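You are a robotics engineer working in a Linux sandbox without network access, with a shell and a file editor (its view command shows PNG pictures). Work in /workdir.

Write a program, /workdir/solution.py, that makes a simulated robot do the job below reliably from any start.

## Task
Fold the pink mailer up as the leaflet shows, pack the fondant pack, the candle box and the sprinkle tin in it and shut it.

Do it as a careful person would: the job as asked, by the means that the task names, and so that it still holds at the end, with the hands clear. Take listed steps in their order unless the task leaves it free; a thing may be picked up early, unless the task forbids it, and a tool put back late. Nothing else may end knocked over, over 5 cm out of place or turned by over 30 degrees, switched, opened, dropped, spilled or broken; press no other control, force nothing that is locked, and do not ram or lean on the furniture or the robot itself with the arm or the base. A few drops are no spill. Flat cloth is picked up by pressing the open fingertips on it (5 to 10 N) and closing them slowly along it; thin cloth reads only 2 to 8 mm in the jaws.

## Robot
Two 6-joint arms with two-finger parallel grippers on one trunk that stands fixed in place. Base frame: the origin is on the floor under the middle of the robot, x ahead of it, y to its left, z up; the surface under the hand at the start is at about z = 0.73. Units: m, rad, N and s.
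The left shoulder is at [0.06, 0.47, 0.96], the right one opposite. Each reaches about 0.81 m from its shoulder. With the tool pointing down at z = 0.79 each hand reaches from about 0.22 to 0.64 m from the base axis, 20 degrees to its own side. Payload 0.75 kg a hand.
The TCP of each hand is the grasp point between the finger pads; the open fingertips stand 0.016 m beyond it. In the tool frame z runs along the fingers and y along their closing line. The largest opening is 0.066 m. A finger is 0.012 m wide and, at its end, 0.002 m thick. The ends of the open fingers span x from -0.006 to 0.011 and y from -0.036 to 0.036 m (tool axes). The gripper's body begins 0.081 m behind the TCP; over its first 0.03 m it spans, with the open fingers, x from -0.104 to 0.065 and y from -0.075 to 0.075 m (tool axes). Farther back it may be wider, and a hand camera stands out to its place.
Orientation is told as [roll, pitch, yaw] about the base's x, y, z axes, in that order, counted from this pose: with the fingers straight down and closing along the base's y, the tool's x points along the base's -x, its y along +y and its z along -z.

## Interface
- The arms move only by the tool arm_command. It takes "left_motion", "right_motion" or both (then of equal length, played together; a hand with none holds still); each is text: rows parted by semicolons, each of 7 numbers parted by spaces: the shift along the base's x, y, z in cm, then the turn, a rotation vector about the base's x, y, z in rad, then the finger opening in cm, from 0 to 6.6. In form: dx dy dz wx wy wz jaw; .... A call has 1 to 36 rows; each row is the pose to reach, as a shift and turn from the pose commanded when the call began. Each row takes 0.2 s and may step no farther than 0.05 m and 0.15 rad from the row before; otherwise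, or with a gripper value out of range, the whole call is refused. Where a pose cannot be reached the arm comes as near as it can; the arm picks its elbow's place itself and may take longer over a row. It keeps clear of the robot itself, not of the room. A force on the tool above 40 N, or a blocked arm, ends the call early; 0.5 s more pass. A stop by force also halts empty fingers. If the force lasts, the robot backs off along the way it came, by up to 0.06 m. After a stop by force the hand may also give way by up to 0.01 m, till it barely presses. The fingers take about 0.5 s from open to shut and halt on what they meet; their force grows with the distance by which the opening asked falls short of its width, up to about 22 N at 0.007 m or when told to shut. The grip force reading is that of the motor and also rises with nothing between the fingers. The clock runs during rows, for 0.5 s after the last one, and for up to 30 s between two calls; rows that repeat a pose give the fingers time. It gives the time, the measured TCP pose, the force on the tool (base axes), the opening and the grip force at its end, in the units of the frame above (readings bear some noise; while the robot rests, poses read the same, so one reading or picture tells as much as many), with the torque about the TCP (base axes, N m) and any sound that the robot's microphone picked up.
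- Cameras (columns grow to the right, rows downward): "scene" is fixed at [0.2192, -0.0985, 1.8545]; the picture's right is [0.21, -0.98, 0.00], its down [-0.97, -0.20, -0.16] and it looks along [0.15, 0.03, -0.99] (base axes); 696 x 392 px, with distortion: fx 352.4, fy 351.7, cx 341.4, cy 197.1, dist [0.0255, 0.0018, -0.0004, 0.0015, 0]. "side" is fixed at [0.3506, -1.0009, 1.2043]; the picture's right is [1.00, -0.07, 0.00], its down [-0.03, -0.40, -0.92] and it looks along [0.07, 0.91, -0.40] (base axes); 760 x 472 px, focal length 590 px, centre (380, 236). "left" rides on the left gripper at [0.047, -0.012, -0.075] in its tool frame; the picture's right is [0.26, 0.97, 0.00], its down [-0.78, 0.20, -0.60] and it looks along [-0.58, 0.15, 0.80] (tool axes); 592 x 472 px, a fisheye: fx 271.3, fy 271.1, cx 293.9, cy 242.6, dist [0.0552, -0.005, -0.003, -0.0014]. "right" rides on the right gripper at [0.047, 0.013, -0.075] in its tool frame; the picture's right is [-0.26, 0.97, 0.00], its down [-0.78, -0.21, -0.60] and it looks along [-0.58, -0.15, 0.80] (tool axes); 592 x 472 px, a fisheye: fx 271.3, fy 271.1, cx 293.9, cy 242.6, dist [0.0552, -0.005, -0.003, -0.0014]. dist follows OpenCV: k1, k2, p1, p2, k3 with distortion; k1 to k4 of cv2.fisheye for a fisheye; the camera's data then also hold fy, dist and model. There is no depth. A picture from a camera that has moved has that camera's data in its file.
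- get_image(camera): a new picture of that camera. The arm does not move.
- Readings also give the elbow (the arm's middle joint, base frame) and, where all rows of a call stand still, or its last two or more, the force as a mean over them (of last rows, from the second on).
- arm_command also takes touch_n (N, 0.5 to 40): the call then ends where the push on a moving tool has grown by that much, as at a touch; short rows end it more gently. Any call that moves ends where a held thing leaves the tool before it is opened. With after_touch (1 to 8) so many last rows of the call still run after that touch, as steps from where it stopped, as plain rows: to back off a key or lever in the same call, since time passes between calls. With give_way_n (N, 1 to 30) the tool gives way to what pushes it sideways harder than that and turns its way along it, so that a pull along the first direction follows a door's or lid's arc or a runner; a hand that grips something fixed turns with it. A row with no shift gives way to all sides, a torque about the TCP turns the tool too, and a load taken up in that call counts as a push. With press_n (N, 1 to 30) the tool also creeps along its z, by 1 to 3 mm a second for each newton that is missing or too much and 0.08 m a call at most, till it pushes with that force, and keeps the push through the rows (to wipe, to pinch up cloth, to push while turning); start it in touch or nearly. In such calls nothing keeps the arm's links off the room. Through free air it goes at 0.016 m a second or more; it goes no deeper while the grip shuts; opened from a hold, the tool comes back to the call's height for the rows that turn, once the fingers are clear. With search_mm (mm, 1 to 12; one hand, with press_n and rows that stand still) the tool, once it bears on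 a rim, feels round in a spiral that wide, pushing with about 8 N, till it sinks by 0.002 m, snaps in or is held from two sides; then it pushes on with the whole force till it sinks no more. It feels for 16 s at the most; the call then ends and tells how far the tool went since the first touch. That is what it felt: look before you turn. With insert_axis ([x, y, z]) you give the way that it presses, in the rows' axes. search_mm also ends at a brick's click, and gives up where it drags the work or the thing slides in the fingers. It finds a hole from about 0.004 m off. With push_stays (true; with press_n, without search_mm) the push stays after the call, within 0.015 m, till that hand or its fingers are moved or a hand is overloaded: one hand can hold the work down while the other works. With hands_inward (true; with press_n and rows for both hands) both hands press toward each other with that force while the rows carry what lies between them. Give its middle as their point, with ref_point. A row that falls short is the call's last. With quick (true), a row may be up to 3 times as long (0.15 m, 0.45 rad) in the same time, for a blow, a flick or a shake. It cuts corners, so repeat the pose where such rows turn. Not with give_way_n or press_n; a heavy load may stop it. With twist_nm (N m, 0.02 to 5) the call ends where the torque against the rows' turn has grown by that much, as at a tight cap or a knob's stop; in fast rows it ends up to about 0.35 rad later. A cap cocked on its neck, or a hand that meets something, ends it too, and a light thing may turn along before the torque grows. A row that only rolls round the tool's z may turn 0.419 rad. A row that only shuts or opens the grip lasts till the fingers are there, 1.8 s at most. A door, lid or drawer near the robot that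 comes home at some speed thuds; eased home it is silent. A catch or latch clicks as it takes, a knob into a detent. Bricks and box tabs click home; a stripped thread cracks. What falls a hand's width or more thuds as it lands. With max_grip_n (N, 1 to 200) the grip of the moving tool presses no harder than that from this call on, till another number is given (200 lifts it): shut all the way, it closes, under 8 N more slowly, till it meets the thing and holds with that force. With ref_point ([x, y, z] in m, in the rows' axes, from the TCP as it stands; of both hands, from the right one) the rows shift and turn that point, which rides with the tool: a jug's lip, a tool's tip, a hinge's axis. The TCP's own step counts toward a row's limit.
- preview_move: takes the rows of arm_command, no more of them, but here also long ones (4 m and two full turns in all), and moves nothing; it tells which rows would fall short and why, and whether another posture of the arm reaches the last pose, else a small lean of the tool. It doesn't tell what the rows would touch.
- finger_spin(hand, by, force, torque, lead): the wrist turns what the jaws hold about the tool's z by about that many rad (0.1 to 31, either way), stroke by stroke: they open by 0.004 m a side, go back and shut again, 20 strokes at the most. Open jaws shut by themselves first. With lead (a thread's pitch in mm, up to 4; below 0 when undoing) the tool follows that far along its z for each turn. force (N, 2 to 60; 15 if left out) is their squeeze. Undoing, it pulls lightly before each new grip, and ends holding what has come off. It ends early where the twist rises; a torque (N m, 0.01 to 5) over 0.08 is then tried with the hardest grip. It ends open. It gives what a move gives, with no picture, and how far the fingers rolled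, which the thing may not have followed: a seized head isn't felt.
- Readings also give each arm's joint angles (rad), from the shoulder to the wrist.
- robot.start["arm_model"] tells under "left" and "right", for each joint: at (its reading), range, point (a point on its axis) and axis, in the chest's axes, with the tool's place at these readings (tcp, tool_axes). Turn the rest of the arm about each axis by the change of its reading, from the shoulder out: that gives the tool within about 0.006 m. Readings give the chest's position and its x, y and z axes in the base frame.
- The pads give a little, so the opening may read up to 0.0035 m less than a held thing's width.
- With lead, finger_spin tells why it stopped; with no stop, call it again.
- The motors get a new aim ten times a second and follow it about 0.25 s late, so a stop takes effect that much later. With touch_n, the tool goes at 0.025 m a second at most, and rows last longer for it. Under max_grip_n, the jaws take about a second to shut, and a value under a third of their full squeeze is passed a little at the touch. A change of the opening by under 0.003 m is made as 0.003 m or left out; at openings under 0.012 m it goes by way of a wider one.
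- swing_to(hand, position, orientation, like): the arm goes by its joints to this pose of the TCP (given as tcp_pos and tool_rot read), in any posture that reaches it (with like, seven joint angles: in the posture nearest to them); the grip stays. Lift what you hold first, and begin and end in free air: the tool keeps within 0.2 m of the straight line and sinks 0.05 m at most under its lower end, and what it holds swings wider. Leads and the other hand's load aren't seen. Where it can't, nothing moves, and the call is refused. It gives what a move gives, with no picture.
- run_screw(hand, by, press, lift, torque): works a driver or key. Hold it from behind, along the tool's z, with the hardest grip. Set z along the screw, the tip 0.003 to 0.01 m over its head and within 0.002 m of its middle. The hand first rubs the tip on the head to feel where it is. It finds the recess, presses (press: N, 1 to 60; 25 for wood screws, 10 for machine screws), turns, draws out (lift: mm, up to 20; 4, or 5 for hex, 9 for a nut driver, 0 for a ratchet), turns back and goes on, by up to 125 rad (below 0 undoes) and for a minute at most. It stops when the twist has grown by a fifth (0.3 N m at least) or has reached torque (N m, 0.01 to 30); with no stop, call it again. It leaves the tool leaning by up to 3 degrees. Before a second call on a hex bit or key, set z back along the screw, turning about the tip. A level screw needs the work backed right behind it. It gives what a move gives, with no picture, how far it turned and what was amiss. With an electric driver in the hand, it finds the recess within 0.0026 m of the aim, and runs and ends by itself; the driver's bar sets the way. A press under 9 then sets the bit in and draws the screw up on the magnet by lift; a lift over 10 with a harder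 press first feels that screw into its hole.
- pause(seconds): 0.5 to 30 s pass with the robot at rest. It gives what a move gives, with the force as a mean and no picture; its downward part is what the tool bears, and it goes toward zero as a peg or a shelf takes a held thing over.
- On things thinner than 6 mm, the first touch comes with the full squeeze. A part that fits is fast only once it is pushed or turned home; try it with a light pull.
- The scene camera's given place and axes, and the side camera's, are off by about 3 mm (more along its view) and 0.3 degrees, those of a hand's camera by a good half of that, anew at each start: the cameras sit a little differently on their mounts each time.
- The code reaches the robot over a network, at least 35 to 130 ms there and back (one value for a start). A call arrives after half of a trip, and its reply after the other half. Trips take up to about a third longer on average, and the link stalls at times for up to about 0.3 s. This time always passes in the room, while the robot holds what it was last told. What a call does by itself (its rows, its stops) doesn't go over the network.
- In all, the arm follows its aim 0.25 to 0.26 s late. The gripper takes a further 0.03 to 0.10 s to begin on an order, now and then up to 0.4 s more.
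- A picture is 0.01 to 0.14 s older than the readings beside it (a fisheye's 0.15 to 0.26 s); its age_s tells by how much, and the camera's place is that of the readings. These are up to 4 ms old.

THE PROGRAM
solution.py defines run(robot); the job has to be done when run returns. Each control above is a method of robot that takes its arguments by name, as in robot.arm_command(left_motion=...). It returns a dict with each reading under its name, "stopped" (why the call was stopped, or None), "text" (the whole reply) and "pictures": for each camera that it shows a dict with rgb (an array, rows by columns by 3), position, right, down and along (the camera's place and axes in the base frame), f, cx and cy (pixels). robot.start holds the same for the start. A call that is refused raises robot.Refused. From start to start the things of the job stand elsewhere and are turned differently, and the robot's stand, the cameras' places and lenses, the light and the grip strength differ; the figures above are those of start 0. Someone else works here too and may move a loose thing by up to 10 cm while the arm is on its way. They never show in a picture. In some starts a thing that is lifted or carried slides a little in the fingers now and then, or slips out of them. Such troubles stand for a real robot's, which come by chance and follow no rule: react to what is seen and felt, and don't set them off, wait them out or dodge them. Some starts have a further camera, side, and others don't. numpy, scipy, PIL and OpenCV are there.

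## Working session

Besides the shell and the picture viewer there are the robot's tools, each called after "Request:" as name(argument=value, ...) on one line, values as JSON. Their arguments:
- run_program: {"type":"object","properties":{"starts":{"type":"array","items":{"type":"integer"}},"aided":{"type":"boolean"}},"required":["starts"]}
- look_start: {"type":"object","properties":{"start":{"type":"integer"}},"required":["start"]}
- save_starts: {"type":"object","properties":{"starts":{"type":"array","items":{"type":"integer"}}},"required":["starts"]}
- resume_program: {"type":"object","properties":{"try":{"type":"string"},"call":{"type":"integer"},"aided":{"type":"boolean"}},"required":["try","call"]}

Start 0 reads:
time_s: 0.0
left_tcp_pos: [0.2875, 0.0315, 1.0423]
left_tool_rot: [0.021, 0.011, -0.005]
left_ft_force: [-0.4, 0.6, -1.0]
left_wrist_torque: [0.04, 0.0, 0.0]
left_finger_gap: 0.066
left_finger_force: 0.0
left_joint angles: [1.093, 0.532, 0.0, 0.859, 0.0, 1.775, 1.086]
left_elbow: [0.1539, 0.289, 1.1881]
right_tcp_pos: [0.3859, -0.3198, 1.0574]
right_tool_rot: [-0.009, 0.018, 0.004]
right_ft_force: [0.9, 0.8, 0.7]
right_wrist_torque: [0.0, 0.02, -0.01]
right_finger_gap: 0.066
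right_finger_force: 0.1
right_joint angles: [0.433, 0.012, 0.0, 1.567, 0.0, 1.583, 0.428]
right_elbow: [0.117, -0.444, 1.2592]
chest position: [-0.0001, -0.0, 0.96]
chest axes: [[1.0, -0.0004, 0.0], [0.0004, 1.0, 0.0], [0.0, 0.0, 1.0]]
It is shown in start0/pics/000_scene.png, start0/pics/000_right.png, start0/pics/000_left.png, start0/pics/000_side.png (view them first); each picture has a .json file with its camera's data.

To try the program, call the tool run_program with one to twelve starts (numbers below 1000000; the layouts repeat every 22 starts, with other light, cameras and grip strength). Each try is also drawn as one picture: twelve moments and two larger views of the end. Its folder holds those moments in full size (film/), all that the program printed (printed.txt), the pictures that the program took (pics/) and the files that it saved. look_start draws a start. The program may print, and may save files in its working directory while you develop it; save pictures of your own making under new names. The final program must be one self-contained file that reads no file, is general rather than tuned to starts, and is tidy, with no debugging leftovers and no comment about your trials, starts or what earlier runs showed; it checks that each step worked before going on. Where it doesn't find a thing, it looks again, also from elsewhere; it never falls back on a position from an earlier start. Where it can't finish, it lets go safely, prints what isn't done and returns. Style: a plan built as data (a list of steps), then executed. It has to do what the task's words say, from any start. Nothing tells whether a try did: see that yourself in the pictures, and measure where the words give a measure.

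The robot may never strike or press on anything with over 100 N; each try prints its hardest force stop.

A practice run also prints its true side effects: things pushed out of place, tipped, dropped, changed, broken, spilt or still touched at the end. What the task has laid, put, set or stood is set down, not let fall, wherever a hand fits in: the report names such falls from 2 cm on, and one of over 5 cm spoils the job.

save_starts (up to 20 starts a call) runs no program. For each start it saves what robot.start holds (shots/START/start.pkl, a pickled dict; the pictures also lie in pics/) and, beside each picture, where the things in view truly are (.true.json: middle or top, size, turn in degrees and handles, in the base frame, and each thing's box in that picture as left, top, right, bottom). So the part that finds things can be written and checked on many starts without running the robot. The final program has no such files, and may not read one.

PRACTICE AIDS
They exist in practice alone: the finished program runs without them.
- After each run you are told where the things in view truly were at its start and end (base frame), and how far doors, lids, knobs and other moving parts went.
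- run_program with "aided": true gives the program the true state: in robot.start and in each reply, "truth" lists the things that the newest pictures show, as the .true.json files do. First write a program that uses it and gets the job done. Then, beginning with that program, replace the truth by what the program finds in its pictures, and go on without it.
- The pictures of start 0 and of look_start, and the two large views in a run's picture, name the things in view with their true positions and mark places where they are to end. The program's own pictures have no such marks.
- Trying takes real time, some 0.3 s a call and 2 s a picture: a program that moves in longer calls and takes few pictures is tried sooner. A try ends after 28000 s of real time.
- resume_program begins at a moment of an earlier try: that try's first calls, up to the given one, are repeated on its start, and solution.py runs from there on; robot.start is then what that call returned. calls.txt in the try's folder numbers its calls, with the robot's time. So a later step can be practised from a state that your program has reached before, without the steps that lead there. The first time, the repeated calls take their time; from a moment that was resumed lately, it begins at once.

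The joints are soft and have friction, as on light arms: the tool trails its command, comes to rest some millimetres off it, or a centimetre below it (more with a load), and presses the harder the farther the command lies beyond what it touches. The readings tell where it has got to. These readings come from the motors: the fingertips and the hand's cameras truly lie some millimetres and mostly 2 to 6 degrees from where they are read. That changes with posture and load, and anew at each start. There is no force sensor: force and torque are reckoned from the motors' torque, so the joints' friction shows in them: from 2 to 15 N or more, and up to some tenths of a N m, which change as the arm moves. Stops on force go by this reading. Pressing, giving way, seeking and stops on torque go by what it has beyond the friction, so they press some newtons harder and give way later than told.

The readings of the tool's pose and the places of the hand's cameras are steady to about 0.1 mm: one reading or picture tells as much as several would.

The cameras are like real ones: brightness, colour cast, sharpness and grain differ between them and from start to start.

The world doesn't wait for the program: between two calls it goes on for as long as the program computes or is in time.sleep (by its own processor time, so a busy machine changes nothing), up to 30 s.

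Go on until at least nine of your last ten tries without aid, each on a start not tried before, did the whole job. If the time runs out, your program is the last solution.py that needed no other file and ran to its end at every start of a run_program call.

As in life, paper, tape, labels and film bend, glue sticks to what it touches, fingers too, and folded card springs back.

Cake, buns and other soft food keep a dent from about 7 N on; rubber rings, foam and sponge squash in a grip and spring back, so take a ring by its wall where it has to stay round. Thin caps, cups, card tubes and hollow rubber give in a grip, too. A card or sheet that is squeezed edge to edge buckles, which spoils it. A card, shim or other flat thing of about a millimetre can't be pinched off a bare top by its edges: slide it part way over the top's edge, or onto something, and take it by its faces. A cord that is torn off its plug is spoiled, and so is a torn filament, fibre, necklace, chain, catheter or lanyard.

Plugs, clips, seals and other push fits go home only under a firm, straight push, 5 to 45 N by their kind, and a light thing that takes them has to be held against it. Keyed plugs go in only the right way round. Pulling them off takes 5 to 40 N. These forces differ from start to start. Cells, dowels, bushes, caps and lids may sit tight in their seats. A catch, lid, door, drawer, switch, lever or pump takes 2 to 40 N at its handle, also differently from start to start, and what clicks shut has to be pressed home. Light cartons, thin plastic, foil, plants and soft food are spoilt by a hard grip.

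```bash
cd /workdir; ls -laR . | head -50; cat start0/pics/*.json | head -150; nproc; free -g; python3 -V
```

```text
.:
total 16
drwxr-xr-x  4 agent agent 4096 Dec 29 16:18 .
drwxr-xr-x 22 root  root  4096 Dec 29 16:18 ..
drwxr-xr-x  2 agent agent 4096 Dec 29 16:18 pics
drwxr-xr-x  3 agent agent 4096 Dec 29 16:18 start0

./pics:
total 8
drwxr-xr-x 2 agent agent 4096 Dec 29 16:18 .
drwxr-xr-x 4 agent agent 4096 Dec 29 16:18 ..

./start0:
total 12
drwxr-xr-x 3 agent agent 4096 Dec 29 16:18 .
drwxr-xr-x 4 agent agent 4096 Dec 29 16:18 ..
drwxr-xr-x 2 agent agent 4096 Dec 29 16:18 pics

./start0/pics:
total 1720
drwxr-xr-x 2 agent agent   4096 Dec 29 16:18 .
drwxr-xr-x 3 agent agent   4096 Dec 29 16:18 ..
-rw-r--r-- 1 agent agent    274 Jan  1  1970 000_left.json
-rw-r--r-- 1 agent agent 431586 Jan  1  1970 000_left.png
-rw-r--r-- 1 agent agent    274 Jan  1  1970 000_right.json
-rw-r--r-- 1 agent agent 351869 Jan  1  1970 000_right.png
-rw-r--r-- 1 agent agent    276 Jan  1  1970 000_scene.json
-rw-r--r-- 1 agent agent 406803 Jan  1  1970 000_scene.png
-rw-r--r-- 1 agent agent    195 Jan  1  1970 000_side.json
-rw-r--r-- 1 agent agent 539177 Jan  1  1970 000_side.png
{"position": [0.2413, 0.0166, 1.1177], "right": [-0.2491, 0.9682, 0.0234], "down": [0.7838, 0.1873, 0.5921], "along": [0.5689, 0.1658, -0.8055], "f": 271.3, "cx": 293.9, "cy": 242.6, "fy": 271.1, "dist": [0.0552, -0.005, -0.003, -0.0014], "model": "fisheye", "age_s": 0.164}{"position": [0.3393, -0.3068, 1.1334], "right": [0.254, 0.9671, -0.0124], "down": [0.7865, -0.199, 0.5847], "along": [0.563, -0.1582, -0.8112], "f": 271.3, "cx": 293.9, "cy": 242.6, "fy": 271.1, "dist": [0.0552, -0.005, -0.003, -0.0014], "model": "fisheye", "age_s": 0.194}{"position": [0.2192, -0.0985, 1.8545], "right": [0.2065, -0.9784, 0.0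], "down": [-0.9665, -0.204, -0.1561], "along": [0.1527, 0.0322, -0.9877], "f": 352.4, "cx": 341.4, "cy": 197.1, "fy": 351.7, "dist": [0.0255, 0.0018, -0.0004, 0.0015, 0], "model": "radial", "age_s": 0.075}{"position": [0.3506, -1.0009, 1.2043], "right": [0.9974, -0.0721, 0.0], "down": [-0.029, -0.4007, -0.9158], "along": [0.066, 0.9134, -0.4017], "f": 589.7, "cx": 380.0, "cy": 236.0, "age_s": 0.1}2
               total        used        free      shared  buff/cache   available
Mem:               3           0           3           0           0           3
Swap:              0           0           0
Python 3.13.15
```

View /workdir/start0/pics/000_scene.png

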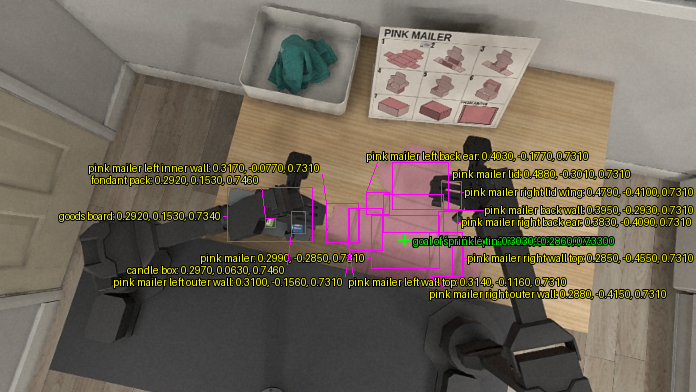

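View /workdir/start0/pics/000_side.png

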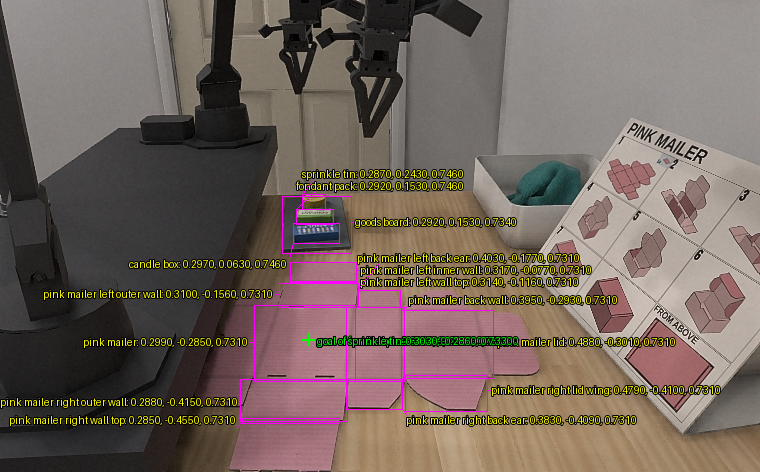

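View /workdir/start0/pics/000_left.png

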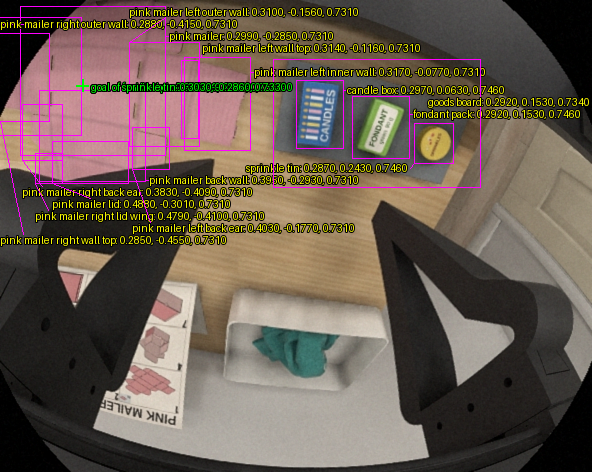

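View /workdir/start0/pics/000_right.png

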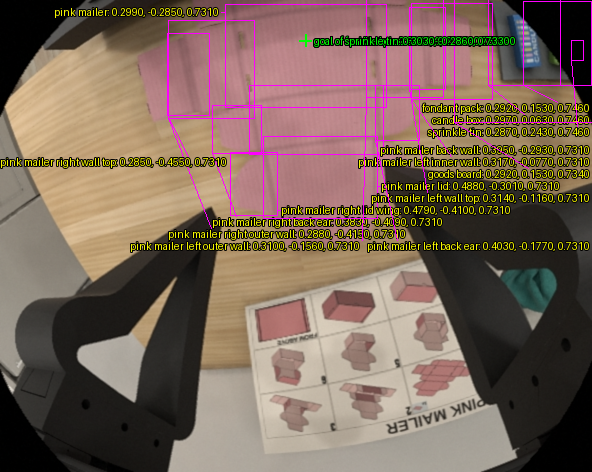

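Request:
save_starts(starts=[0,1,2,3,4,5,6,7,8,9,10,11,12,13,14,15,16,17,18,19])

```text
shots/0: start.pkl, pics/000_scene.true.json, pics/000_right.true.json, pics/000_left.true.json, pics/000_side.true.json
shots/1: start.pkl, pics/000_scene.true.json, pics/000_right.true.json, pics/000_left.true.json, pics/000_side.true.json
shots/2: start.pkl, pics/000_scene.true.json, pics/000_right.true.json, pics/000_left.true.json, pics/000_side.true.json
shots/3: start.pkl, pics/000_scene.true.json, pics/000_right.true.json, pics/000_left.true.json, pics/000_side.true.json
shots/4: start.pkl, pics/000_scene.true.json, pics/000_right.true.json, pics/000_left.true.json, pics/000_side.true.json
shots/5: start.pkl, pics/000_scene.true.json, pics/000_right.true.json, pics/000_left.true.json, pics/000_side.true.json
shots/6: start.pkl, pics/000_scene.true.json, pics/000_right.true.json, pics/000_left.true.json, pics/000_side.true.json
shots/7: start.pkl, pics/000_scene.true.json, pics/000_right.true.json, pics/000_left.true.json, pics/000_side.true.json
shots/8: start.pkl, pics/000_scene.true.json, pics/000_right.true.json, pics/000_left.true.json, pics/000_side.true.json
shots/9: start.pkl, pics/000_scene.true.json, pics/000_right.true.json, pics/000_left.true.json, pics/000_side.true.json
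shots/10: start.pkl, pics/000_scene.true.json, pics/000_right.true.json, pics/000_left.true.json, pics/000_side.true.json
shots/11: start.pkl, pics/000_scene.true.json, pics/000_right.true.json, pics/000_left.true.json, pics/000_side.true.json
shots/12: start.pkl, pics/000_scene.true.json, pics/000_right.true.json, pics/000_left.true.json, pics/000_side.true.json
shots/13: start.pkl, pics/000_scene.true.json, pics/000_right.true.json, pics/000_left.true.json, pics/000_side.true.json
shots/14: start.pkl, pics/000_scene.true.json, pics/000_right.true.json, pics/000_left.true.json, pics/000_side.true.json
shots/15: start.pkl, pics/000_scene.true.json, pics/000_right.true.json, pics/000_left.true.json, pics/000_side.true.json
shots/16: start.pkl, pics/000_scene.true.json, pics/000_right.true.json, pics/000_left.true.json, pics/000_side.true.json
shots/17: start.pkl, pics/000_scene.true.json, pics/000_right.true.json, pics/000_left.true.json, pics/000_side.true.json
shots/18: start.pkl, pics/000_scene.true.json, pics/000_right.true.json, pics/000_left.true.json, pics/000_side.true.json
shots/19: start.pkl, pics/000_scene.true.json, pics/000_right.true.json, pics/000_left.true.json, pics/000_side.true.json
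```

Request:
save_starts(starts=[20,21,22,23])

```text
shots/20: start.pkl, pics/000_scene.true.json, pics/000_right.true.json, pics/000_left.true.json, pics/000_side.true.json
shots/21: start.pkl, pics/000_scene.true.json, pics/000_right.true.json, pics/000_left.true.json, pics/000_side.true.json
shots/22: start.pkl, pics/000_scene.true.json, pics/000_right.true.json, pics/000_left.true.json, pics/000_side.true.json
shots/23: start.pkl, pics/000_scene.true.json, pics/000_right.true.json, pics/000_left.true.json, pics/000_side.true.json
```

```bash
cd /workdir; ls -la shots/0 shots/0/pics; python3 -c "
import json
for c in ['scene','side']:
    d=json.load(open('shots/0/pics/000_%s.true.json'%c))
    print(type(d))
    if isinstance(d,list):
        for x in d: print(x)
    else:
        for k,v in d.items():
            if isinstance(v,list):
                for x in v: print(k,x)
            else: print(k,v)
"; python3 -c "
import pickle
d=pickle.load(open('shots/0/start.pkl','rb'))
for k,v in d.items():
    if k!='pictures': print(k,v)
print({k:{a:(b if a!='rgb' else b.shape) for a,b in v.items()} for k,v in d['pictures'].items()})
"; pip list 2>/dev/null
```

```text
shots/0:
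total 3508
drwxr-xr-x  3 agent agent    4096 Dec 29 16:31 .
drwxr-xr-x 26 agent agent    4096 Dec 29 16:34 ..
drwxr-xr-x  2 agent agent    4096 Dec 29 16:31 pics
-rw-r--r--  1 agent agent 3576562 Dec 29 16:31 start.pkl

shots/0/pics:
total 1688
drwxr-xr-x 2 agent agent   4096 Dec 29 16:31 .
drwxr-xr-x 3 agent agent   4096 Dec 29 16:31 ..
-rw-r--r-- 1 agent agent    274 Jan  1  1970 000_left.json
-rw-r--r-- 1 agent agent 425502 Jan  1  1970 000_left.png
-rw-r--r-- 1 agent agent   3295 Jan  1  1970 000_left.true.json
-rw-r--r-- 1 agent agent    274 Jan  1  1970 000_right.json
-rw-r--r-- 1 agent agent 328284 Jan  1  1970 000_right.png
-rw-r--r-- 1 agent agent   3296 Jan  1  1970 000_right.true.json
-rw-r--r-- 1 agent agent    276 Jan  1  1970 000_scene.json
-rw-r--r-- 1 agent agent 396053 Jan  1  1970 000_scene.png
-rw-r--r-- 1 agent agent   3288 Jan  1  1970 000_scene.true.json
-rw-r--r-- 1 agent agent    195 Jan  1  1970 000_side.json
-rw-r--r-- 1 agent agent 531874 Jan  1  1970 000_side.png
-rw-r--r-- 1 agent agent   3317 Jan  1  1970 000_side.true.json
<class 'dict'>
time_s 0.0
things {'name': 'pink mailer', 'centre': [0.299, -0.285, 0.731], 'size': [0.186, 0.118, 0.003], 'yaw': -95.0, 'tilt': 0, 'foot_top_z': [0.73, 0.733], 'box': [371, 215, 439, 268]}
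things {'name': 'fondant pack', 'centre': [0.292, 0.153, 0.746], 'size': [0.075, 0.046, 0.017], 'yaw': 178.0, 'tilt': 0, 'foot_top_z': [0.738, 0.755], 'box': [265, 218, 275, 227]}
things {'name': 'pink mailer inside', 'top': [0.303, -0.286, 0.733], 'size': [0.142, 0.091], 'yaw': -95.0}
things {'name': 'candle box', 'centre': [0.297, 0.063, 0.746], 'size': [0.085, 0.045, 0.017], 'yaw': -173.0, 'tilt': 0, 'foot_top_z': [0.738, 0.755], 'box': [291, 211, 305, 233]}
things {'name': 'sprinkle tin', 'centre': [0.287, 0.243, 0.746], 'size': [0.05, 0.05, 0.017], 'yaw': -177.0, 'tilt': 0, 'foot_top_z': [0.738, 0.755]}
things {'name': 'pink mailer back wall', 'centre': [0.395, -0.293, 0.731], 'moves': 'turns', 'axis': [-0.08, -1.0, 0.0], 'pivot': [0.358, -0.29, 0.731], 'now': -0.0, 'shut_open': [90.0, 0.0], 'box': [383, 194, 443, 232]}
things {'name': 'pink mailer left inner wall', 'centre': [0.317, -0.077, 0.731], 'handles': [[0.319, -0.049, 0.731]], 'moves': 'turns', 'axis': [1.0, -0.08, 0.0], 'pivot': [0.314, -0.113, 0.731], 'now': 0.0, 'shut_open': [90.0, 0.0], 'box': [326, 203, 358, 242]}
things {'name': 'goods board', 'centre': [0.292, 0.153, 0.734], 'size': [0.13, 0.28, 0.008], 'yaw': -177.0, 'tilt': 0, 'foot_top_z': [0.73, 0.738], 'box': [227, 187, 312, 241]}
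things {'name': 'pink mailer right back ear', 'centre': [0.383, -0.409, 0.731], 'handles': [[0.378, -0.429, 0.731]], 'moves': 'turns', 'axis': [-1.0, 0.08, 0.0], 'pivot': [0.387, -0.383, 0.731], 'now': 0.0, 'shut_open': [90.0, 0.0], 'box': [438, 211, 457, 235]}
things {'name': 'pink mailer lid', 'centre': [0.488, -0.301, 0.731], 'moves': 'turns', 'axis': [-0.08, -1.0, 0.0], 'pivot': [0.431, -0.296, 0.731], 'now': -0.0, 'shut_open': [90.0, 0.0], 'box': [392, 162, 448, 209]}
things {'name': 'pink mailer left wall top', 'centre': [0.314, -0.116, 0.731], 'moves': 'turns', 'axis': [1.0, -0.08, 0.0], 'pivot': [0.313, -0.12, 0.731], 'now': 0.0, 'shut_open': [90.0, 0.0], 'box': [348, 208, 359, 243]}
things {'name': 'pink mailer right lid wing', 'centre': [0.479, -0.41, 0.731], 'handles': [[0.487, -0.44, 0.731]], 'moves': 'turns', 'axis': [-1.0, 0.08, 0.0], 'pivot': [0.479, -0.383, 0.731], 'now': 0.0, 'shut_open': [90.0, 0.0], 'box': [441, 181, 461, 209]}
things {'name': 'pink mailer right outer wall', 'centre': [0.288, -0.415, 0.731], 'moves': 'turns', 'axis': [-1.0, 0.08, 0.0], 'pivot': [0.291, -0.378, 0.731], 'now': -0.0, 'shut_open': [90.0, 0.0], 'box': [429, 232, 462, 276]}
things {'name': 'pink mailer left back ear', 'centre': [0.403, -0.177, 0.731], 'handles': [[0.401, -0.157, 0.731]], 'moves': 'turns', 'axis': [1.0, -0.08, 0.0], 'pivot': [0.403, -0.204, 0.731], 'now': 0.0, 'shut_open': [90.0, 0.0], 'box': [366, 192, 389, 214]}
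things {'name': 'pink mailer left outer wall', 'centre': [0.31, -0.156, 0.731], 'moves': 'turns', 'axis': [1.0, -0.08, 0.0], 'pivot': [0.307, -0.192, 0.731], 'now': -0.0, 'shut_open': [90.0, 0.0], 'box': [349, 208, 382, 250]}
things {'name': 'pink mailer right wall top', 'centre': [0.285, -0.455, 0.731], 'moves': 'turns', 'axis': [-1.0, 0.08, 0.0], 'pivot': [0.285, -0.451, 0.731], 'now': 0.0, 'shut_open': [90.0, 0.0], 'box': [452, 240, 463, 275]}
<class 'dict'>
time_s 0.0
things {'name': 'pink mailer', 'centre': [0.299, -0.285, 0.731], 'size': [0.186, 0.118, 0.003], 'yaw': -95.0, 'tilt': 0, 'foot_top_z': [0.73, 0.733], 'box': [254, 305, 355, 381]}
things {'name': 'fondant pack', 'centre': [0.292, 0.153, 0.746], 'size': [0.075, 0.046, 0.017], 'yaw': 178.0, 'tilt': 0, 'foot_top_z': [0.738, 0.755], 'box': [296, 209, 333, 224]}
things {'name': 'pink mailer inside', 'top': [0.303, -0.286, 0.733], 'size': [0.142, 0.091], 'yaw': -95.0}
things {'name': 'candle box', 'centre': [0.297, 0.063, 0.746], 'size': [0.085, 0.045, 0.017], 'yaw': -173.0, 'tilt': 0, 'foot_top_z': [0.738, 0.755], 'box': [293, 223, 339, 243]}
things {'name': 'sprinkle tin', 'centre': [0.287, 0.243, 0.746], 'size': [0.05, 0.05, 0.017], 'yaw': -177.0, 'tilt': 0, 'foot_top_z': [0.738, 0.755], 'box': [302, 194, 325, 209]}
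things {'name': 'pink mailer back wall', 'centre': [0.395, -0.293, 0.731], 'moves': 'turns', 'axis': [-0.08, -1.0, 0.0], 'pivot': [0.358, -0.29, 0.731], 'now': -0.0, 'shut_open': [90.0, 0.0], 'box': [346, 307, 404, 381]}
things {'name': 'pink mailer left inner wall', 'centre': [0.317, -0.077, 0.731], 'handles': [[0.319, -0.049, 0.731]], 'moves': 'turns', 'axis': [1.0, -0.08, 0.0], 'pivot': [0.314, -0.113, 0.731], 'now': 0.0, 'shut_open': [90.0, 0.0], 'box': [290, 262, 356, 282]}
things {'name': 'goods board', 'centre': [0.292, 0.153, 0.734], 'size': [0.13, 0.28, 0.008], 'yaw': -177.0, 'tilt': 0, 'foot_top_z': [0.73, 0.738], 'box': [282, 196, 351, 253]}
things {'name': 'pink mailer right back ear', 'centre': [0.383, -0.409, 0.731], 'handles': [[0.378, -0.429, 0.731]], 'moves': 'turns', 'axis': [-1.0, 0.08, 0.0], 'pivot': [0.387, -0.383, 0.731], 'now': 0.0, 'shut_open': [90.0, 0.0], 'box': [346, 379, 402, 409]}
things {'name': 'pink mailer lid', 'centre': [0.488, -0.301, 0.731], 'moves': 'turns', 'axis': [-0.08, -1.0, 0.0], 'pivot': [0.431, -0.296, 0.731], 'now': -0.0, 'shut_open': [90.0, 0.0], 'box': [401, 310, 493, 378]}
things {'name': 'pink mailer left wall top', 'centre': [0.314, -0.116, 0.731], 'moves': 'turns', 'axis': [1.0, -0.08, 0.0], 'pivot': [0.313, -0.12, 0.731], 'now': 0.0, 'shut_open': [90.0, 0.0], 'box': [289, 281, 356, 283]}
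things {'name': 'pink mailer right lid wing', 'centre': [0.479, -0.41, 0.731], 'handles': [[0.487, -0.44, 0.731]], 'moves': 'turns', 'axis': [-1.0, 0.08, 0.0], 'pivot': [0.479, -0.383, 0.731], 'now': 0.0, 'shut_open': [90.0, 0.0], 'box': [405, 375, 487, 411]}
things {'name': 'pink mailer right outer wall', 'centre': [0.288, -0.415, 0.731], 'moves': 'turns', 'axis': [-1.0, 0.08, 0.0], 'pivot': [0.291, -0.378, 0.731], 'now': -0.0, 'shut_open': [90.0, 0.0], 'box': [240, 379, 347, 421]}
things {'name': 'pink mailer left back ear', 'centre': [0.403, -0.177, 0.731], 'handles': [[0.401, -0.157, 0.731]], 'moves': 'turns', 'axis': [1.0, -0.08, 0.0], 'pivot': [0.403, -0.204, 0.731], 'now': 0.0, 'shut_open': [90.0, 0.0], 'box': [357, 290, 400, 307]}
things {'name': 'pink mailer left outer wall', 'centre': [0.31, -0.156, 0.731], 'moves': 'turns', 'axis': [1.0, -0.08, 0.0], 'pivot': [0.307, -0.192, 0.731], 'now': -0.0, 'shut_open': [90.0, 0.0], 'box': [279, 283, 358, 307]}
things {'name': 'pink mailer right wall top', 'centre': [0.285, -0.455, 0.731], 'moves': 'turns', 'axis': [-1.0, 0.08, 0.0], 'pivot': [0.285, -0.451, 0.731], 'now': 0.0, 'shut_open': [90.0, 0.0], 'box': [242, 418, 339, 423]}
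stopped None
text time_s: 0.0
left_tcp_pos: [0.2875, 0.0315, 1.0423]
left_tool_rot: [0.021, 0.011, -0.005]
left_ft_force: [-0.4, 0.6, -1.0]
left_wrist_torque: [0.04, 0.0, 0.0]
left_finger_gap: 0.066
left_finger_force: 0.0
left_joint angles: [1.093, 0.532, 0.0, 0.859, 0.0, 1.775, 1.086]
left_elbow: [0.1539, 0.289, 1.1881]
right_tcp_pos: [0.3859, -0.3198, 1.0574]
right_tool_rot: [-0.009, 0.018, 0.004]
right_ft_force: [0.9, 0.8, 0.7]
right_wrist_torque: [0.0, 0.02, -0.01]
right_finger_gap: 0.066
right_finger_force: 0.1
right_joint angles: [0.433, 0.012, 0.0, 1.567, 0.0, 1.583, 0.428]
right_elbow: [0.117, -0.444, 1.2592]
chest position: [-0.0001, -0.0, 0.96]
chest axes: [[1.0, -0.0004, 0.0], [0.0004, 1.0, 0.0], [0.0, 0.0, 1.0]]
time_s 0.0
left_tcp_pos [0.2875, 0.0315, 1.0423]
left_tool_rot [0.021, 0.011, -0.005]
left_ft_force [-0.4, 0.6, -1.0]
left_wrist_torque [0.04, 0.0, 0.0]
left_finger_gap 0.066
left_finger_force 0.0
left_joint angles [1.093, 0.532, 0.0, 0.859, 0.0, 1.775, 1.086]
left_elbow [0.1539, 0.289, 1.1881]
right_tcp_pos [0.3859, -0.3198, 1.0574]
right_tool_rot [-0.009, 0.018, 0.004]
right_ft_force [0.9, 0.8, 0.7]
right_wrist_torque [0.0, 0.02, -0.01]
right_finger_gap 0.066
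right_finger_force 0.1
right_joint angles [0.433, 0.012, 0.0, 1.567, 0.0, 1.583, 0.428]
right_elbow [0.117, -0.444, 1.2592]
chest position [-0.0001, -0.0, 0.96]
chest axes [[1.0, -0.0004, 0.0], [0.0004, 1.0, 0.0], [0.0, 0.0, 1.0]]
arm_model {'left': {'at': [1.09205, 0.5318, 0.0, 0.85957, 0.00087, 1.77448, 1.08577], 'range': [[-3.05433, 3.05433], [-1.81514, 1.22173], [0.0, 0.0], [0.03491, 3.10669], [-3.05433, 3.05433], [-1.8326, 2.19911], [-3.05433, 3.05433]], 'point': [[0.06, 0.47, -0.048], [0.06, 0.47, 0.0], [0.06, 0.47, 0.0], [0.1537, 0.2894, 0.2284], [0.2444, 0.1147, 0.2641], [0.2897, 0.0274, 0.2819], [0.2885, 0.0296, 0.1772]], 'axis': [[0.0, 0.0, -1.0], [0.8876, 0.4607, 0.0], [0.0, 0.0, 0.0], [0.8876, 0.4607, 0.0], [-0.4533, 0.8733, -0.1785], [0.8876, 0.4605, -0.0008], [0.0119, -0.0211, 0.9997]], 'slides': [False, False, False, False, False, False, False], 'tcp': [0.2874, 0.0316, 0.0822], 'tool_axes': [[-0.9999, 0.0056, 0.0112], [0.0058, 0.9998, 0.021], [-0.0111, 0.0211, -0.9997]]}, 'right': {'at': [0.43249, 0.01134, 0.0, 1.56661, -0.00052, 1.58336, 0.4283], 'range': [[-3.05433, 3.05433], [-1.81514, 1.22173], [0.0, 0.0], [0.03491, 3.10669], [-3.05433, 3.05433], [-1.8326, 2.19911], [-3.05433, 3.05433]], 'point': [[0.06, -0.47, -0.0481], [0.06, -0.47, 0.0], [0.06, -0.47, 0.0], [0.1172, -0.4436, 0.2993], [0.2988, -0.3598, 0.2978], [0.3895, -0.3179, 0.2971], [0.3877, -0.3188, 0.1924]], 'axis': [[0.0, 0.0, 1.0], [-0.4192, 0.9079, 0.0], [0.0, 0.0, 0.0], [-0.4192, 0.9079, 0.0], [0.9079, 0.4192, -0.0073], [-0.4192, 0.9079, -0.0005], [-0.0178, -0.0087, -0.9998]], 'slides': [False, False, False, False, False, False, False], 'tcp': [0.3861, -0.3196, 0.0974], 'tool_axes': [[-0.9999, -0.0033, 0.017], [-0.0035, 1.0, -0.0087], [-0.017, -0.0087, -0.9998]]}}
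{'scene': {'position': array([ 0.2192, -0.0985,  1.8545]), 'right': array([ 0.2065, -0.9784,  0.    ]), 'down': array([-0.9665, -0.204 , -0.1561]), 'along': array([ 0.1527,  0.0322, -0.9877]), 'f': 352.4, 'cx': 341.4, 'cy': 197.1, 'fy': 351.7, 'dist': array([ 0.0255,  0.0018, -0.0004,  0.0015,  0.    ]), 'model': 'radial', 'age_s': 0.075, 'rgb': (392, 696, 3)}, 'right': {'position': array([ 0.3393, -0.3068,  1.1334]), 'right': array([ 0.254 ,  0.9671, -0.0124]), 'down': array([ 0.7865, -0.199 ,  0.5847]), 'along': array([ 0.563 , -0.1582, -0.8112]), 'f': 271.3, 'cx': 293.9, 'cy': 242.6, 'fy': 271.1, 'dist': array([ 0.0552, -0.005 , -0.003 , -0.0014]), 'model': 'fisheye', 'age_s': 0.194, 'rgb': (472, 592, 3)}, 'left': {'position': array([0.2413, 0.0166, 1.1177]), 'right': array([-0.2491,  0.9682,  0.0234]), 'down': array([0.7838, 0.1873, 0.5921]), 'along': array([ 0.5689,  0.1658, -0.8055]), 'f': 271.3, 'cx': 293.9, 'cy': 242.6, 'fy': 271.1, 'dist': array([ 0.0552, -0.005 , -0.003 , -0.0014]), 'model': 'fisheye', 'age_s': 0.164, 'rgb': (472, 592, 3)}, 'side': {'position': array([ 0.3506, -1.0009,  1.2043]), 'right': array([ 0.9974, -0.0721,  0.    ]), 'down': array([-0.029 , -0.4007, -0.9158]), 'along': array([ 0.066 ,  0.9134, -0.4017]), 'f': 589.7, 'cx': 380.0, 'cy': 236.0, 'age_s': 0.1, 'rgb': (472, 760, 3)}}
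```

View /workdir/shots/0/pics/000_scene.png

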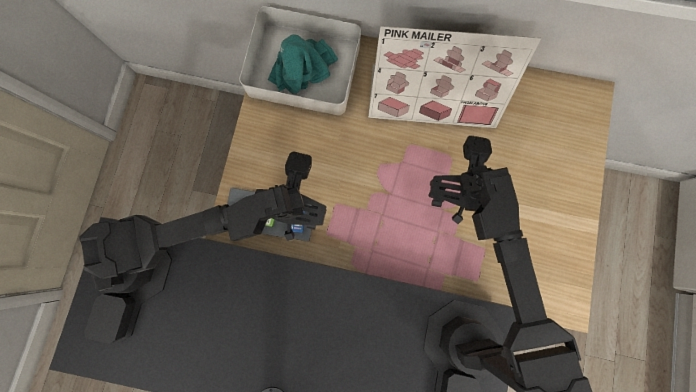

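```bash
cd /workdir; mkdir -p v; python3 -c "
import cv2, numpy as np, os
ims=[]
for s in range(24):
    im=cv2.imread(f'shots/{s}/pics/000_scene.png')
    print(s, im.shape, os.listdir(f'shots/{s}/pics').count('000_side.png'))
    im=cv2.resize(im,(522,294),interpolation=cv2.INTER_AREA)
    cv2.putText(im,str(s),(5,25),0,0.9,(0,255,255),2)
    ims.append(im)
for k in range(2):
    rows=[np.hstack(ims[k*12+i*3:k*12+i*3+3]) for i in range(4)]
    cv2.imwrite(f'v/m{k}.png',np.vstack(rows))
"
python3 -c "
import json,pickle
for s in range(24):
    T={}
    for c in ['scene','side','left','right']:
        try: d=json.load(open('shots/%d/pics/000_%s.true.json'%(s,c)))
        except: continue
        for t in d['things']: T[t['name']]=t
    p=pickle.load(open('shots/%d/start.pkl'%s,'rb'))
    print(s,'sh',p['arm_model']['left']['point'][1],p['chest position'],'L',p['left_tcp_pos'],'R',p['right_tcp_pos'], 'scene',p['pictures']['scene']['position'])
    for n in T:
        if not n.startswith('pink mailer '):
            t=T[n]; print('    ',n,t.get('centre'),t.get('size'),t.get('yaw'))
    print('    ',[n[12:] for n in T if n.startswith('pink mailer ') and ('front' in n or 'flap' in n or 'tuck' in n)])
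"
```

```text
0 (392, 696, 3) 1
1 (392, 696, 3) 1
2 (392, 696, 3) 1
3 (392, 696, 3) 1
4 (392, 696, 3) 1
5 (392, 696, 3) 1
6 (392, 696, 3) 1
7 (392, 696, 3) 1
8 (392, 696, 3) 1
9 (392, 696, 3) 1
10 (392, 696, 3) 1
11 (392, 696, 3) 1
12 (392, 696, 3) 1
13 (392, 696, 3) 1
14 (392, 696, 3) 1
15 (392, 696, 3) 1
16 (392, 696, 3) 1
17 (392, 696, 3) 1
18 (392, 696, 3) 1
19 (392, 696, 3) 1
20 (392, 696, 3) 1
21 (392, 696, 3) 1
22 (392, 696, 3) 1
23 (392, 696, 3) 1
0 sh [0.06, 0.47, 0.0] [-0.0001, -0.0, 0.96] L [0.2875, 0.0315, 1.0423] R [0.3859, -0.3198, 1.0574] scene [ 0.2192 -0.0985  1.8545]
     pink mailer [0.299, -0.285, 0.731] [0.186, 0.118, 0.003] -95.0
     fondant pack [0.292, 0.153, 0.746] [0.075, 0.046, 0.017] 178.0
     candle box [0.297, 0.063, 0.746] [0.085, 0.045, 0.017] -173.0
     sprinkle tin [0.287, 0.243, 0.746] [0.05, 0.05, 0.017] -177.0
     goods board [0.292, 0.153, 0.734] [0.13, 0.28, 0.008] -177.0
     []
1 sh [0.06, 0.47, 0.0] [-0.0002, -0.0, 0.96] L [0.3279, 0.134, 1.0281] R [0.33, -0.1258, 1.0313] scene [0.5504 0.1161 1.7884]
     pink mailer [0.335, -0.217, 0.731] [0.186, 0.118, 0.003] -118.0
     fondant pack [0.411, 0.199, 0.746] [0.075, 0.046, 0.017] 54.0
     candle box [0.333, 0.244, 0.746] [0.085, 0.045, 0.017] 63.0
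     sprinkle tin [0.488, 0.153, 0.746] [0.05, 0.05, 0.017] 59.0
     goods board [0.411, 0.199, 0.734] [0.13, 0.28, 0.008] 59.0
     ['left front ear', 'front wall', 'right front ear']
2 sh [0.06, 0.47, 0.0] [-0.0001, -0.0001, 0.96] L [0.4148, 0.3206, 0.9617] R [0.3493, -0.0367, 0.9879] scene [0.1593 0.1889 1.8025]
     pink mailer [0.278, -0.087, 0.731] [0.186, 0.118, 0.003] -104.0
     fondant pack [0.436, 0.239, 0.746] [0.075, 0.046, 0.017] -142.0
     candle box [0.498, 0.173, 0.746] [0.085, 0.045, 0.017] -133.0
     sprinkle tin [0.375, 0.305, 0.746] [0.05, 0.05, 0.017] -137.0
     goods board [0.436, 0.239, 0.734] [0.13, 0.28, 0.008] -137.0
     ['left front ear', 'front wall']
3 sh [0.06, 0.47, 0.0] [0.0001, 0.0001, 0.96] L [0.2864, 0.0362, 1.0595] R [0.367, -0.364, 0.9609] scene [-0.0262 -0.4405  2.0602]
     pink mailer [0.361, -0.303, 0.731] [0.186, 0.118, 0.003] -83.0
     fondant pack [0.397, 0.067, 0.746] [0.075, 0.046, 0.017] -99.0
     candle box [0.486, 0.06, 0.746] [0.085, 0.045, 0.017] -90.0
     sprinkle tin [0.307, 0.074, 0.746] [0.05, 0.05, 0.017] -94.0
     ['front wall', 'right front ear', 'left front ear']
4 sh [0.06, 0.47, 0.0] [0.0002, 0.0, 0.9598] L [0.3353, 0.111, 1.0213] R [0.3947, -0.2192, 1.0218] scene [0.3411 0.0521 1.8341]
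     pink mailer [0.371, -0.265, 0.731] [0.186, 0.118, 0.003] -89.0
     fondant pack [0.588, 0.151, 0.746] [0.075, 0.046, 0.017] 8.0
     candle box [0.568, 0.239, 0.746] [0.085, 0.045, 0.017] 17.0
     sprinkle tin [0.609, 0.063, 0.746] [0.05, 0.05, 0.017] 13.0
     ['front wall', 'left front ear']
5 sh [0.06, 0.47, 0.0] [0.0001, -0.0002, 0.96] L [0.3239, 0.1421, 1.0373] R [0.3338, -0.1126, 0.978] scene [0.3555 0.1434 1.7978]
     pink mailer [0.372, -0.189, 0.731] [0.186, 0.118, 0.003] -105.0
     fondant pack [0.503, 0.256, 0.746] [0.075, 0.046, 0.017] -27.0
     candle box [0.537, 0.339, 0.746] [0.085, 0.045, 0.017] -18.0
     sprinkle tin [0.469, 0.173, 0.746] [0.05, 0.05, 0.017] -22.0
     ['left front ear', 'front wall', 'right front ear']
6 sh [0.06, 0.47, 0.0] [0.0001, -0.0, 0.9599] L [0.3523, 0.0142, 0.9968] R [0.409, -0.3431, 0.9844] scene [0.1602 0.0102 2.1554]
     pink mailer [0.339, -0.312, 0.731] [0.186, 0.118, 0.003] -89.0
     fondant pack [0.538, 0.056, 0.746] [0.075, 0.046, 0.017] 172.0
     candle box [0.534, -0.034, 0.746] [0.085, 0.045, 0.017] -179.0
     sprinkle tin [0.542, 0.146, 0.746] [0.05, 0.05, 0.017] 177.0
     ['front wall']
7 sh [0.06, 0.47, 0.0] [0.0, -0.0001, 0.96] L [0.4101, 0.0709, 0.9536] R [0.3563, -0.3195, 0.9789] scene [ 0.236  -0.1593  1.8449]
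     pink mailer [0.306, -0.347, 0.731] [0.186, 0.118, 0.003] -146.0
     fondant pack [0.413, 0.142, 0.746] [0.075, 0.046, 0.017] -50.0
     candle box [0.477, 0.206, 0.746] [0.085, 0.045, 0.017] -41.0
     sprinkle tin [0.35, 0.078, 0.746] [0.05, 0.05, 0.017] -45.0
     goods board [0.413, 0.142, 0.734] [0.13, 0.28, 0.008] -45.0
     ['front wall', 'left front ear']
8 sh [0.06, 0.47, 0.0] [-0.0001, 0.0, 0.9599] L [0.2867, 0.0369, 1.0472] R [0.355, -0.2201, 0.9982] scene [ 0.3573 -0.4541  1.743 ]
     pink mailer [0.371, -0.272, 0.731] [0.186, 0.118, 0.003] -106.0
     fondant pack [0.364, 0.128, 0.746] [0.075, 0.046, 0.017] 90.0
     candle box [0.274, 0.12, 0.746] [0.085, 0.045, 0.017] 99.0
     sprinkle tin [0.454, 0.136, 0.746] [0.05, 0.05, 0.017] 95.0
     goods board [0.364, 0.128, 0.734] [0.13, 0.28, 0.008] 95.0
     ['front wall', 'left front ear', 'right front ear']
9 sh [0.06, 0.47, 0.0] [-0.0, 0.0001, 0.9599] L [0.3467, 0.0667, 1.0048] R [0.3218, -0.1463, 1.0551] scene [0.318  0.2305 1.7926]
     pink mailer [0.438, -0.268, 0.731] [0.186, 0.118, 0.003] -119.0
     fondant pack [0.464, 0.159, 0.746] [0.075, 0.046, 0.017] -160.0
     candle box [0.503, 0.078, 0.746] [0.085, 0.045, 0.017] -151.0
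     sprinkle tin [0.426, 0.24, 0.746] [0.05, 0.05, 0.017] -155.0
     goods board [0.464, 0.159, 0.734] [0.13, 0.28, 0.008] -155.0
     ['front wall', 'left front ear', 'right front ear']
10 sh [0.06, 0.47, 0.0] [0.0001, -0.0001, 0.9603] L [0.2806, 0.0696, 1.0524] R [0.3479, -0.231, 0.9988] scene [0.0645 0.061  2.1189]
     pink mailer [0.288, -0.285, 0.731] [0.186, 0.118, 0.003] -88.0
     fondant pack [0.411, 0.116, 0.746] [0.075, 0.046, 0.017] -118.0
     candle box [0.493, 0.081, 0.746] [0.085, 0.045, 0.017] -109.0
     sprinkle tin [0.328, 0.152, 0.746] [0.05, 0.05, 0.017] -113.0
     ['front wall', 'left front ear']
11 sh [0.06, 0.47, 0.0] [-0.0, 0.0, 0.9598] L [0.3382, 0.102, 1.0037] R [0.3483, -0.2307, 1.037] scene [0.1852 0.0786 1.7642]
     pink mailer [0.4, -0.264, 0.731] [0.186, 0.118, 0.003] -132.0
     fondant pack [0.331, 0.174, 0.746] [0.075, 0.046, 0.017] 109.0
     candle box [0.249, 0.137, 0.746] [0.085, 0.045, 0.017] 118.0
     sprinkle tin [0.413, 0.21, 0.746] [0.05, 0.05, 0.017] 114.0
     goods board [0.331, 0.174, 0.734] [0.13, 0.28, 0.008] 114.0
     ['front wall', 'right front ear', 'left front ear']
12 sh [0.06, 0.47, 0.0] [0.0002, 0.0, 0.9601] L [0.3515, 0.0286, 1.0243] R [0.3473, -0.232, 1.0536] scene [0.1842 0.1044 1.7466]
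     pink mailer [0.366, -0.311, 0.731] [0.186, 0.118, 0.003] -75.0
     fondant pack [0.463, 0.101, 0.746] [0.075, 0.046, 0.017] -112.0
     candle box [0.549, 0.074, 0.746] [0.085, 0.045, 0.017] -103.0
     sprinkle tin [0.377, 0.127, 0.746] [0.05, 0.05, 0.017] -107.0
     goods board [0.463, 0.101, 0.734] [0.13, 0.28, 0.008] -107.0
     ['left front ear', 'front wall']
13 sh [0.06, 0.47, 0.0] [0.0001, -0.0001, 0.9601] L [0.286, 0.0385, 1.061] R [0.4311, -0.3921, 1.0596] scene [ 0.1485 -0.2576  1.7165]
     pink mailer [0.347, -0.303, 0.731] [0.186, 0.118, 0.003] -79.0
     fondant pack [0.486, 0.041, 0.746] [0.075, 0.046, 0.017] -162.0
     candle box [0.521, -0.042, 0.746] [0.085, 0.045, 0.017] -153.0
     sprinkle tin [0.451, 0.124, 0.746] [0.05, 0.05, 0.017] -157.0
     ['right front ear', 'front wall']
14 sh [0.06, 0.47, 0.0] [-0.0, 0.0001, 0.96] L [0.287, 0.0329, 1.0389] R [0.3679, -0.2457, 0.9978] scene [0.2399 0.1078 1.7935]
     pink mailer [0.28, -0.275, 0.731] [0.186, 0.118, 0.003] -84.0
     fondant pack [0.364, 0.15, 0.746] [0.075, 0.046, 0.017] -134.0
     candle box [0.434, 0.094, 0.746] [0.085, 0.045, 0.017] -125.0
     sprinkle tin [0.293, 0.206, 0.746] [0.05, 0.05, 0.017] -129.0
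     ['front wall']
15 sh [0.06, 0.47, 0.0] [0.0001, -0.0001, 0.9601] L [0.3882, 0.153, 0.9667] R [0.3117, -0.1652, 1.0541] scene [ 0.3921 -0.3772  1.8153]
     pink mailer [0.419, -0.211, 0.731] [0.186, 0.118, 0.003] -110.0
     fondant pack [0.554, 0.167, 0.746] [0.075, 0.046, 0.017] 11.0
     candle box [0.53, 0.253, 0.746] [0.085, 0.045, 0.017] 20.0
     sprinkle tin [0.579, 0.08, 0.746] [0.05, 0.05, 0.017] 16.0
     goods board [0.554, 0.167, 0.734] [0.13, 0.28, 0.008] 16.0
     ['front wall', 'left front ear', 'right front ear']
16 sh [0.06, 0.47, 0.0] [0.0001, -0.0, 0.9602] L [0.2892, 0.0074, 1.0637] R [0.4518, -0.3593, 0.957] scene [ 0.297  -0.2858  1.8356]
     pink mailer [0.35, -0.341, 0.731] [0.186, 0.118, 0.003] -96.0
     fondant pack [0.426, 0.08, 0.746] [0.075, 0.046, 0.017] -63.0
     candle box [0.503, 0.128, 0.746] [0.085, 0.045, 0.017] -54.0
     sprinkle tin [0.35, 0.033, 0.746] [0.05, 0.05, 0.017] -58.0
     ['tuck flap', 'front wall']
17 sh [0.06, 0.47, 0.0] [-0.0002, -0.0, 0.9599] L [0.3757, 0.183, 0.998] R [0.3324, -0.1177, 0.9976] scene [0.3526 0.1851 1.7456]
     pink mailer [0.359, -0.189, 0.731] [0.186, 0.118, 0.003] -104.0
     fondant pack [0.496, 0.236, 0.746] [0.075, 0.046, 0.017] 124.0
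     candle box [0.426, 0.179, 0.746] [0.085, 0.045, 0.017] 133.0
     sprinkle tin [0.565, 0.293, 0.746] [0.05, 0.05, 0.017] 129.0
     goods board [0.496, 0.236, 0.734] [0.13, 0.28, 0.008] 129.0
     ['left front ear', 'front wall', 'right front ear']
18 sh [0.06, 0.47, 0.0] [0.0001, 0.0001, 0.9599] L [0.3651, 0.2033, 0.9672] R [0.3396, -0.0936, 1.023] scene [ 0.1281 -0.0322  1.8099]
     pink mailer [0.309, -0.138, 0.731] [0.186, 0.118, 0.003] -59.0
     fondant pack [0.425, 0.257, 0.746] [0.075, 0.046, 0.017] -151.0
     candle box [0.476, 0.183, 0.746] [0.085, 0.045, 0.017] -142.0
     sprinkle tin [0.374, 0.331, 0.746] [0.05, 0.05, 0.017] -146.0
     goods board [0.425, 0.257, 0.734] [0.13, 0.28, 0.008] -146.0
     ['front wall']
19 sh [0.06, 0.47, 0.0] [0.0, -0.0, 0.9599] L [0.2886, -0.0007, 0.997] R [0.3671, -0.3114, 1.0002] scene [0.2436 0.0673 1.7984]
     pink mailer [0.329, -0.326, 0.731] [0.186, 0.118, 0.003] -100.0
     fondant pack [0.432, 0.081, 0.746] [0.075, 0.046, 0.017] -130.0
     candle box [0.506, 0.03, 0.746] [0.085, 0.045, 0.017] -121.0
     sprinkle tin [0.358, 0.132, 0.746] [0.05, 0.05, 0.017] -125.0
     goods board [0.432, 0.081, 0.734] [0.13, 0.28, 0.008] -125.0
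     ['front wall', 'left front ear']
20 sh [0.06, 0.47, 0.0] [-0.0001, 0.0, 0.96] L [0.349, 0.0486, 0.9718] R [0.3644, -0.2693, 1.0617] scene [0.1938 0.1575 2.0772]
     pink mailer [0.268, -0.295, 0.731] [0.186, 0.118, 0.003] -73.0
     fondant pack [0.359, 0.106, 0.746] [0.075, 0.046, 0.017] 83.0
     candle box [0.269, 0.109, 0.746] [0.085, 0.045, 0.017] 92.0
     sprinkle tin [0.449, 0.103, 0.746] [0.05, 0.05, 0.017] 88.0
     goods board [0.359, 0.106, 0.734] [0.13, 0.28, 0.008] 88.0
     []
21 sh [0.06, 0.47, 0.0] [-0.0001, 0.0001, 0.96] L [0.344, 0.0757, 0.9644] R [0.3621, -0.2083, 1.0471] scene [-0.0063  0.0984  2.1265]
     pink mailer [0.305, -0.291, 0.731] [0.186, 0.118, 0.003] -90.0
     fondant pack [0.479, 0.157, 0.746] [0.075, 0.046, 0.017] -37.0
     candle box [0.527, 0.233, 0.746] [0.085, 0.045, 0.017] -28.0
     sprinkle tin [0.431, 0.081, 0.746] [0.05, 0.05, 0.017] -32.0
     goods board [0.479, 0.157, 0.734] [0.13, 0.28, 0.008] -32.0
     ['left front ear', 'front wall']
22 sh [0.06, 0.47, 0.0] [-0.0002, -0.0002, 0.9599] L [0.3457, 0.0728, 1.0366] R [0.3615, -0.2094, 1.0455] scene [0.1801 0.0434 1.8379]
     pink mailer [0.299, -0.285, 0.731] [0.186, 0.118, 0.003] -95.0
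     fondant pack [0.292, 0.153, 0.746] [0.075, 0.046, 0.017] 178.0
     candle box [0.297, 0.063, 0.746] [0.085, 0.045, 0.017] -173.0
     sprinkle tin [0.287, 0.243, 0.746] [0.05, 0.05, 0.017] -177.0
     goods board [0.292, 0.153, 0.734] [0.13, 0.28, 0.008] -177.0
     ['left front ear', 'front wall']
23 sh [0.06, 0.47, 0.0] [0.0001, -0.0001, 0.9601] L [0.3748, 0.1851, 1.0088] R [0.3681, -0.1967, 0.9824] scene [ 0.2962 -0.174   1.7998]
     pink mailer [0.335, -0.217, 0.731] [0.186, 0.118, 0.003] -118.0
     fondant pack [0.411, 0.199, 0.746] [0.075, 0.046, 0.017] 54.0
     candle box [0.333, 0.244, 0.746] [0.085, 0.045, 0.017] 63.0
     sprinkle tin [0.488, 0.153, 0.746] [0.05, 0.05, 0.017] 59.0
     goods board [0.411, 0.199, 0.734] [0.13, 0.28, 0.008] 59.0
     ['front wall', 'left front ear']
```

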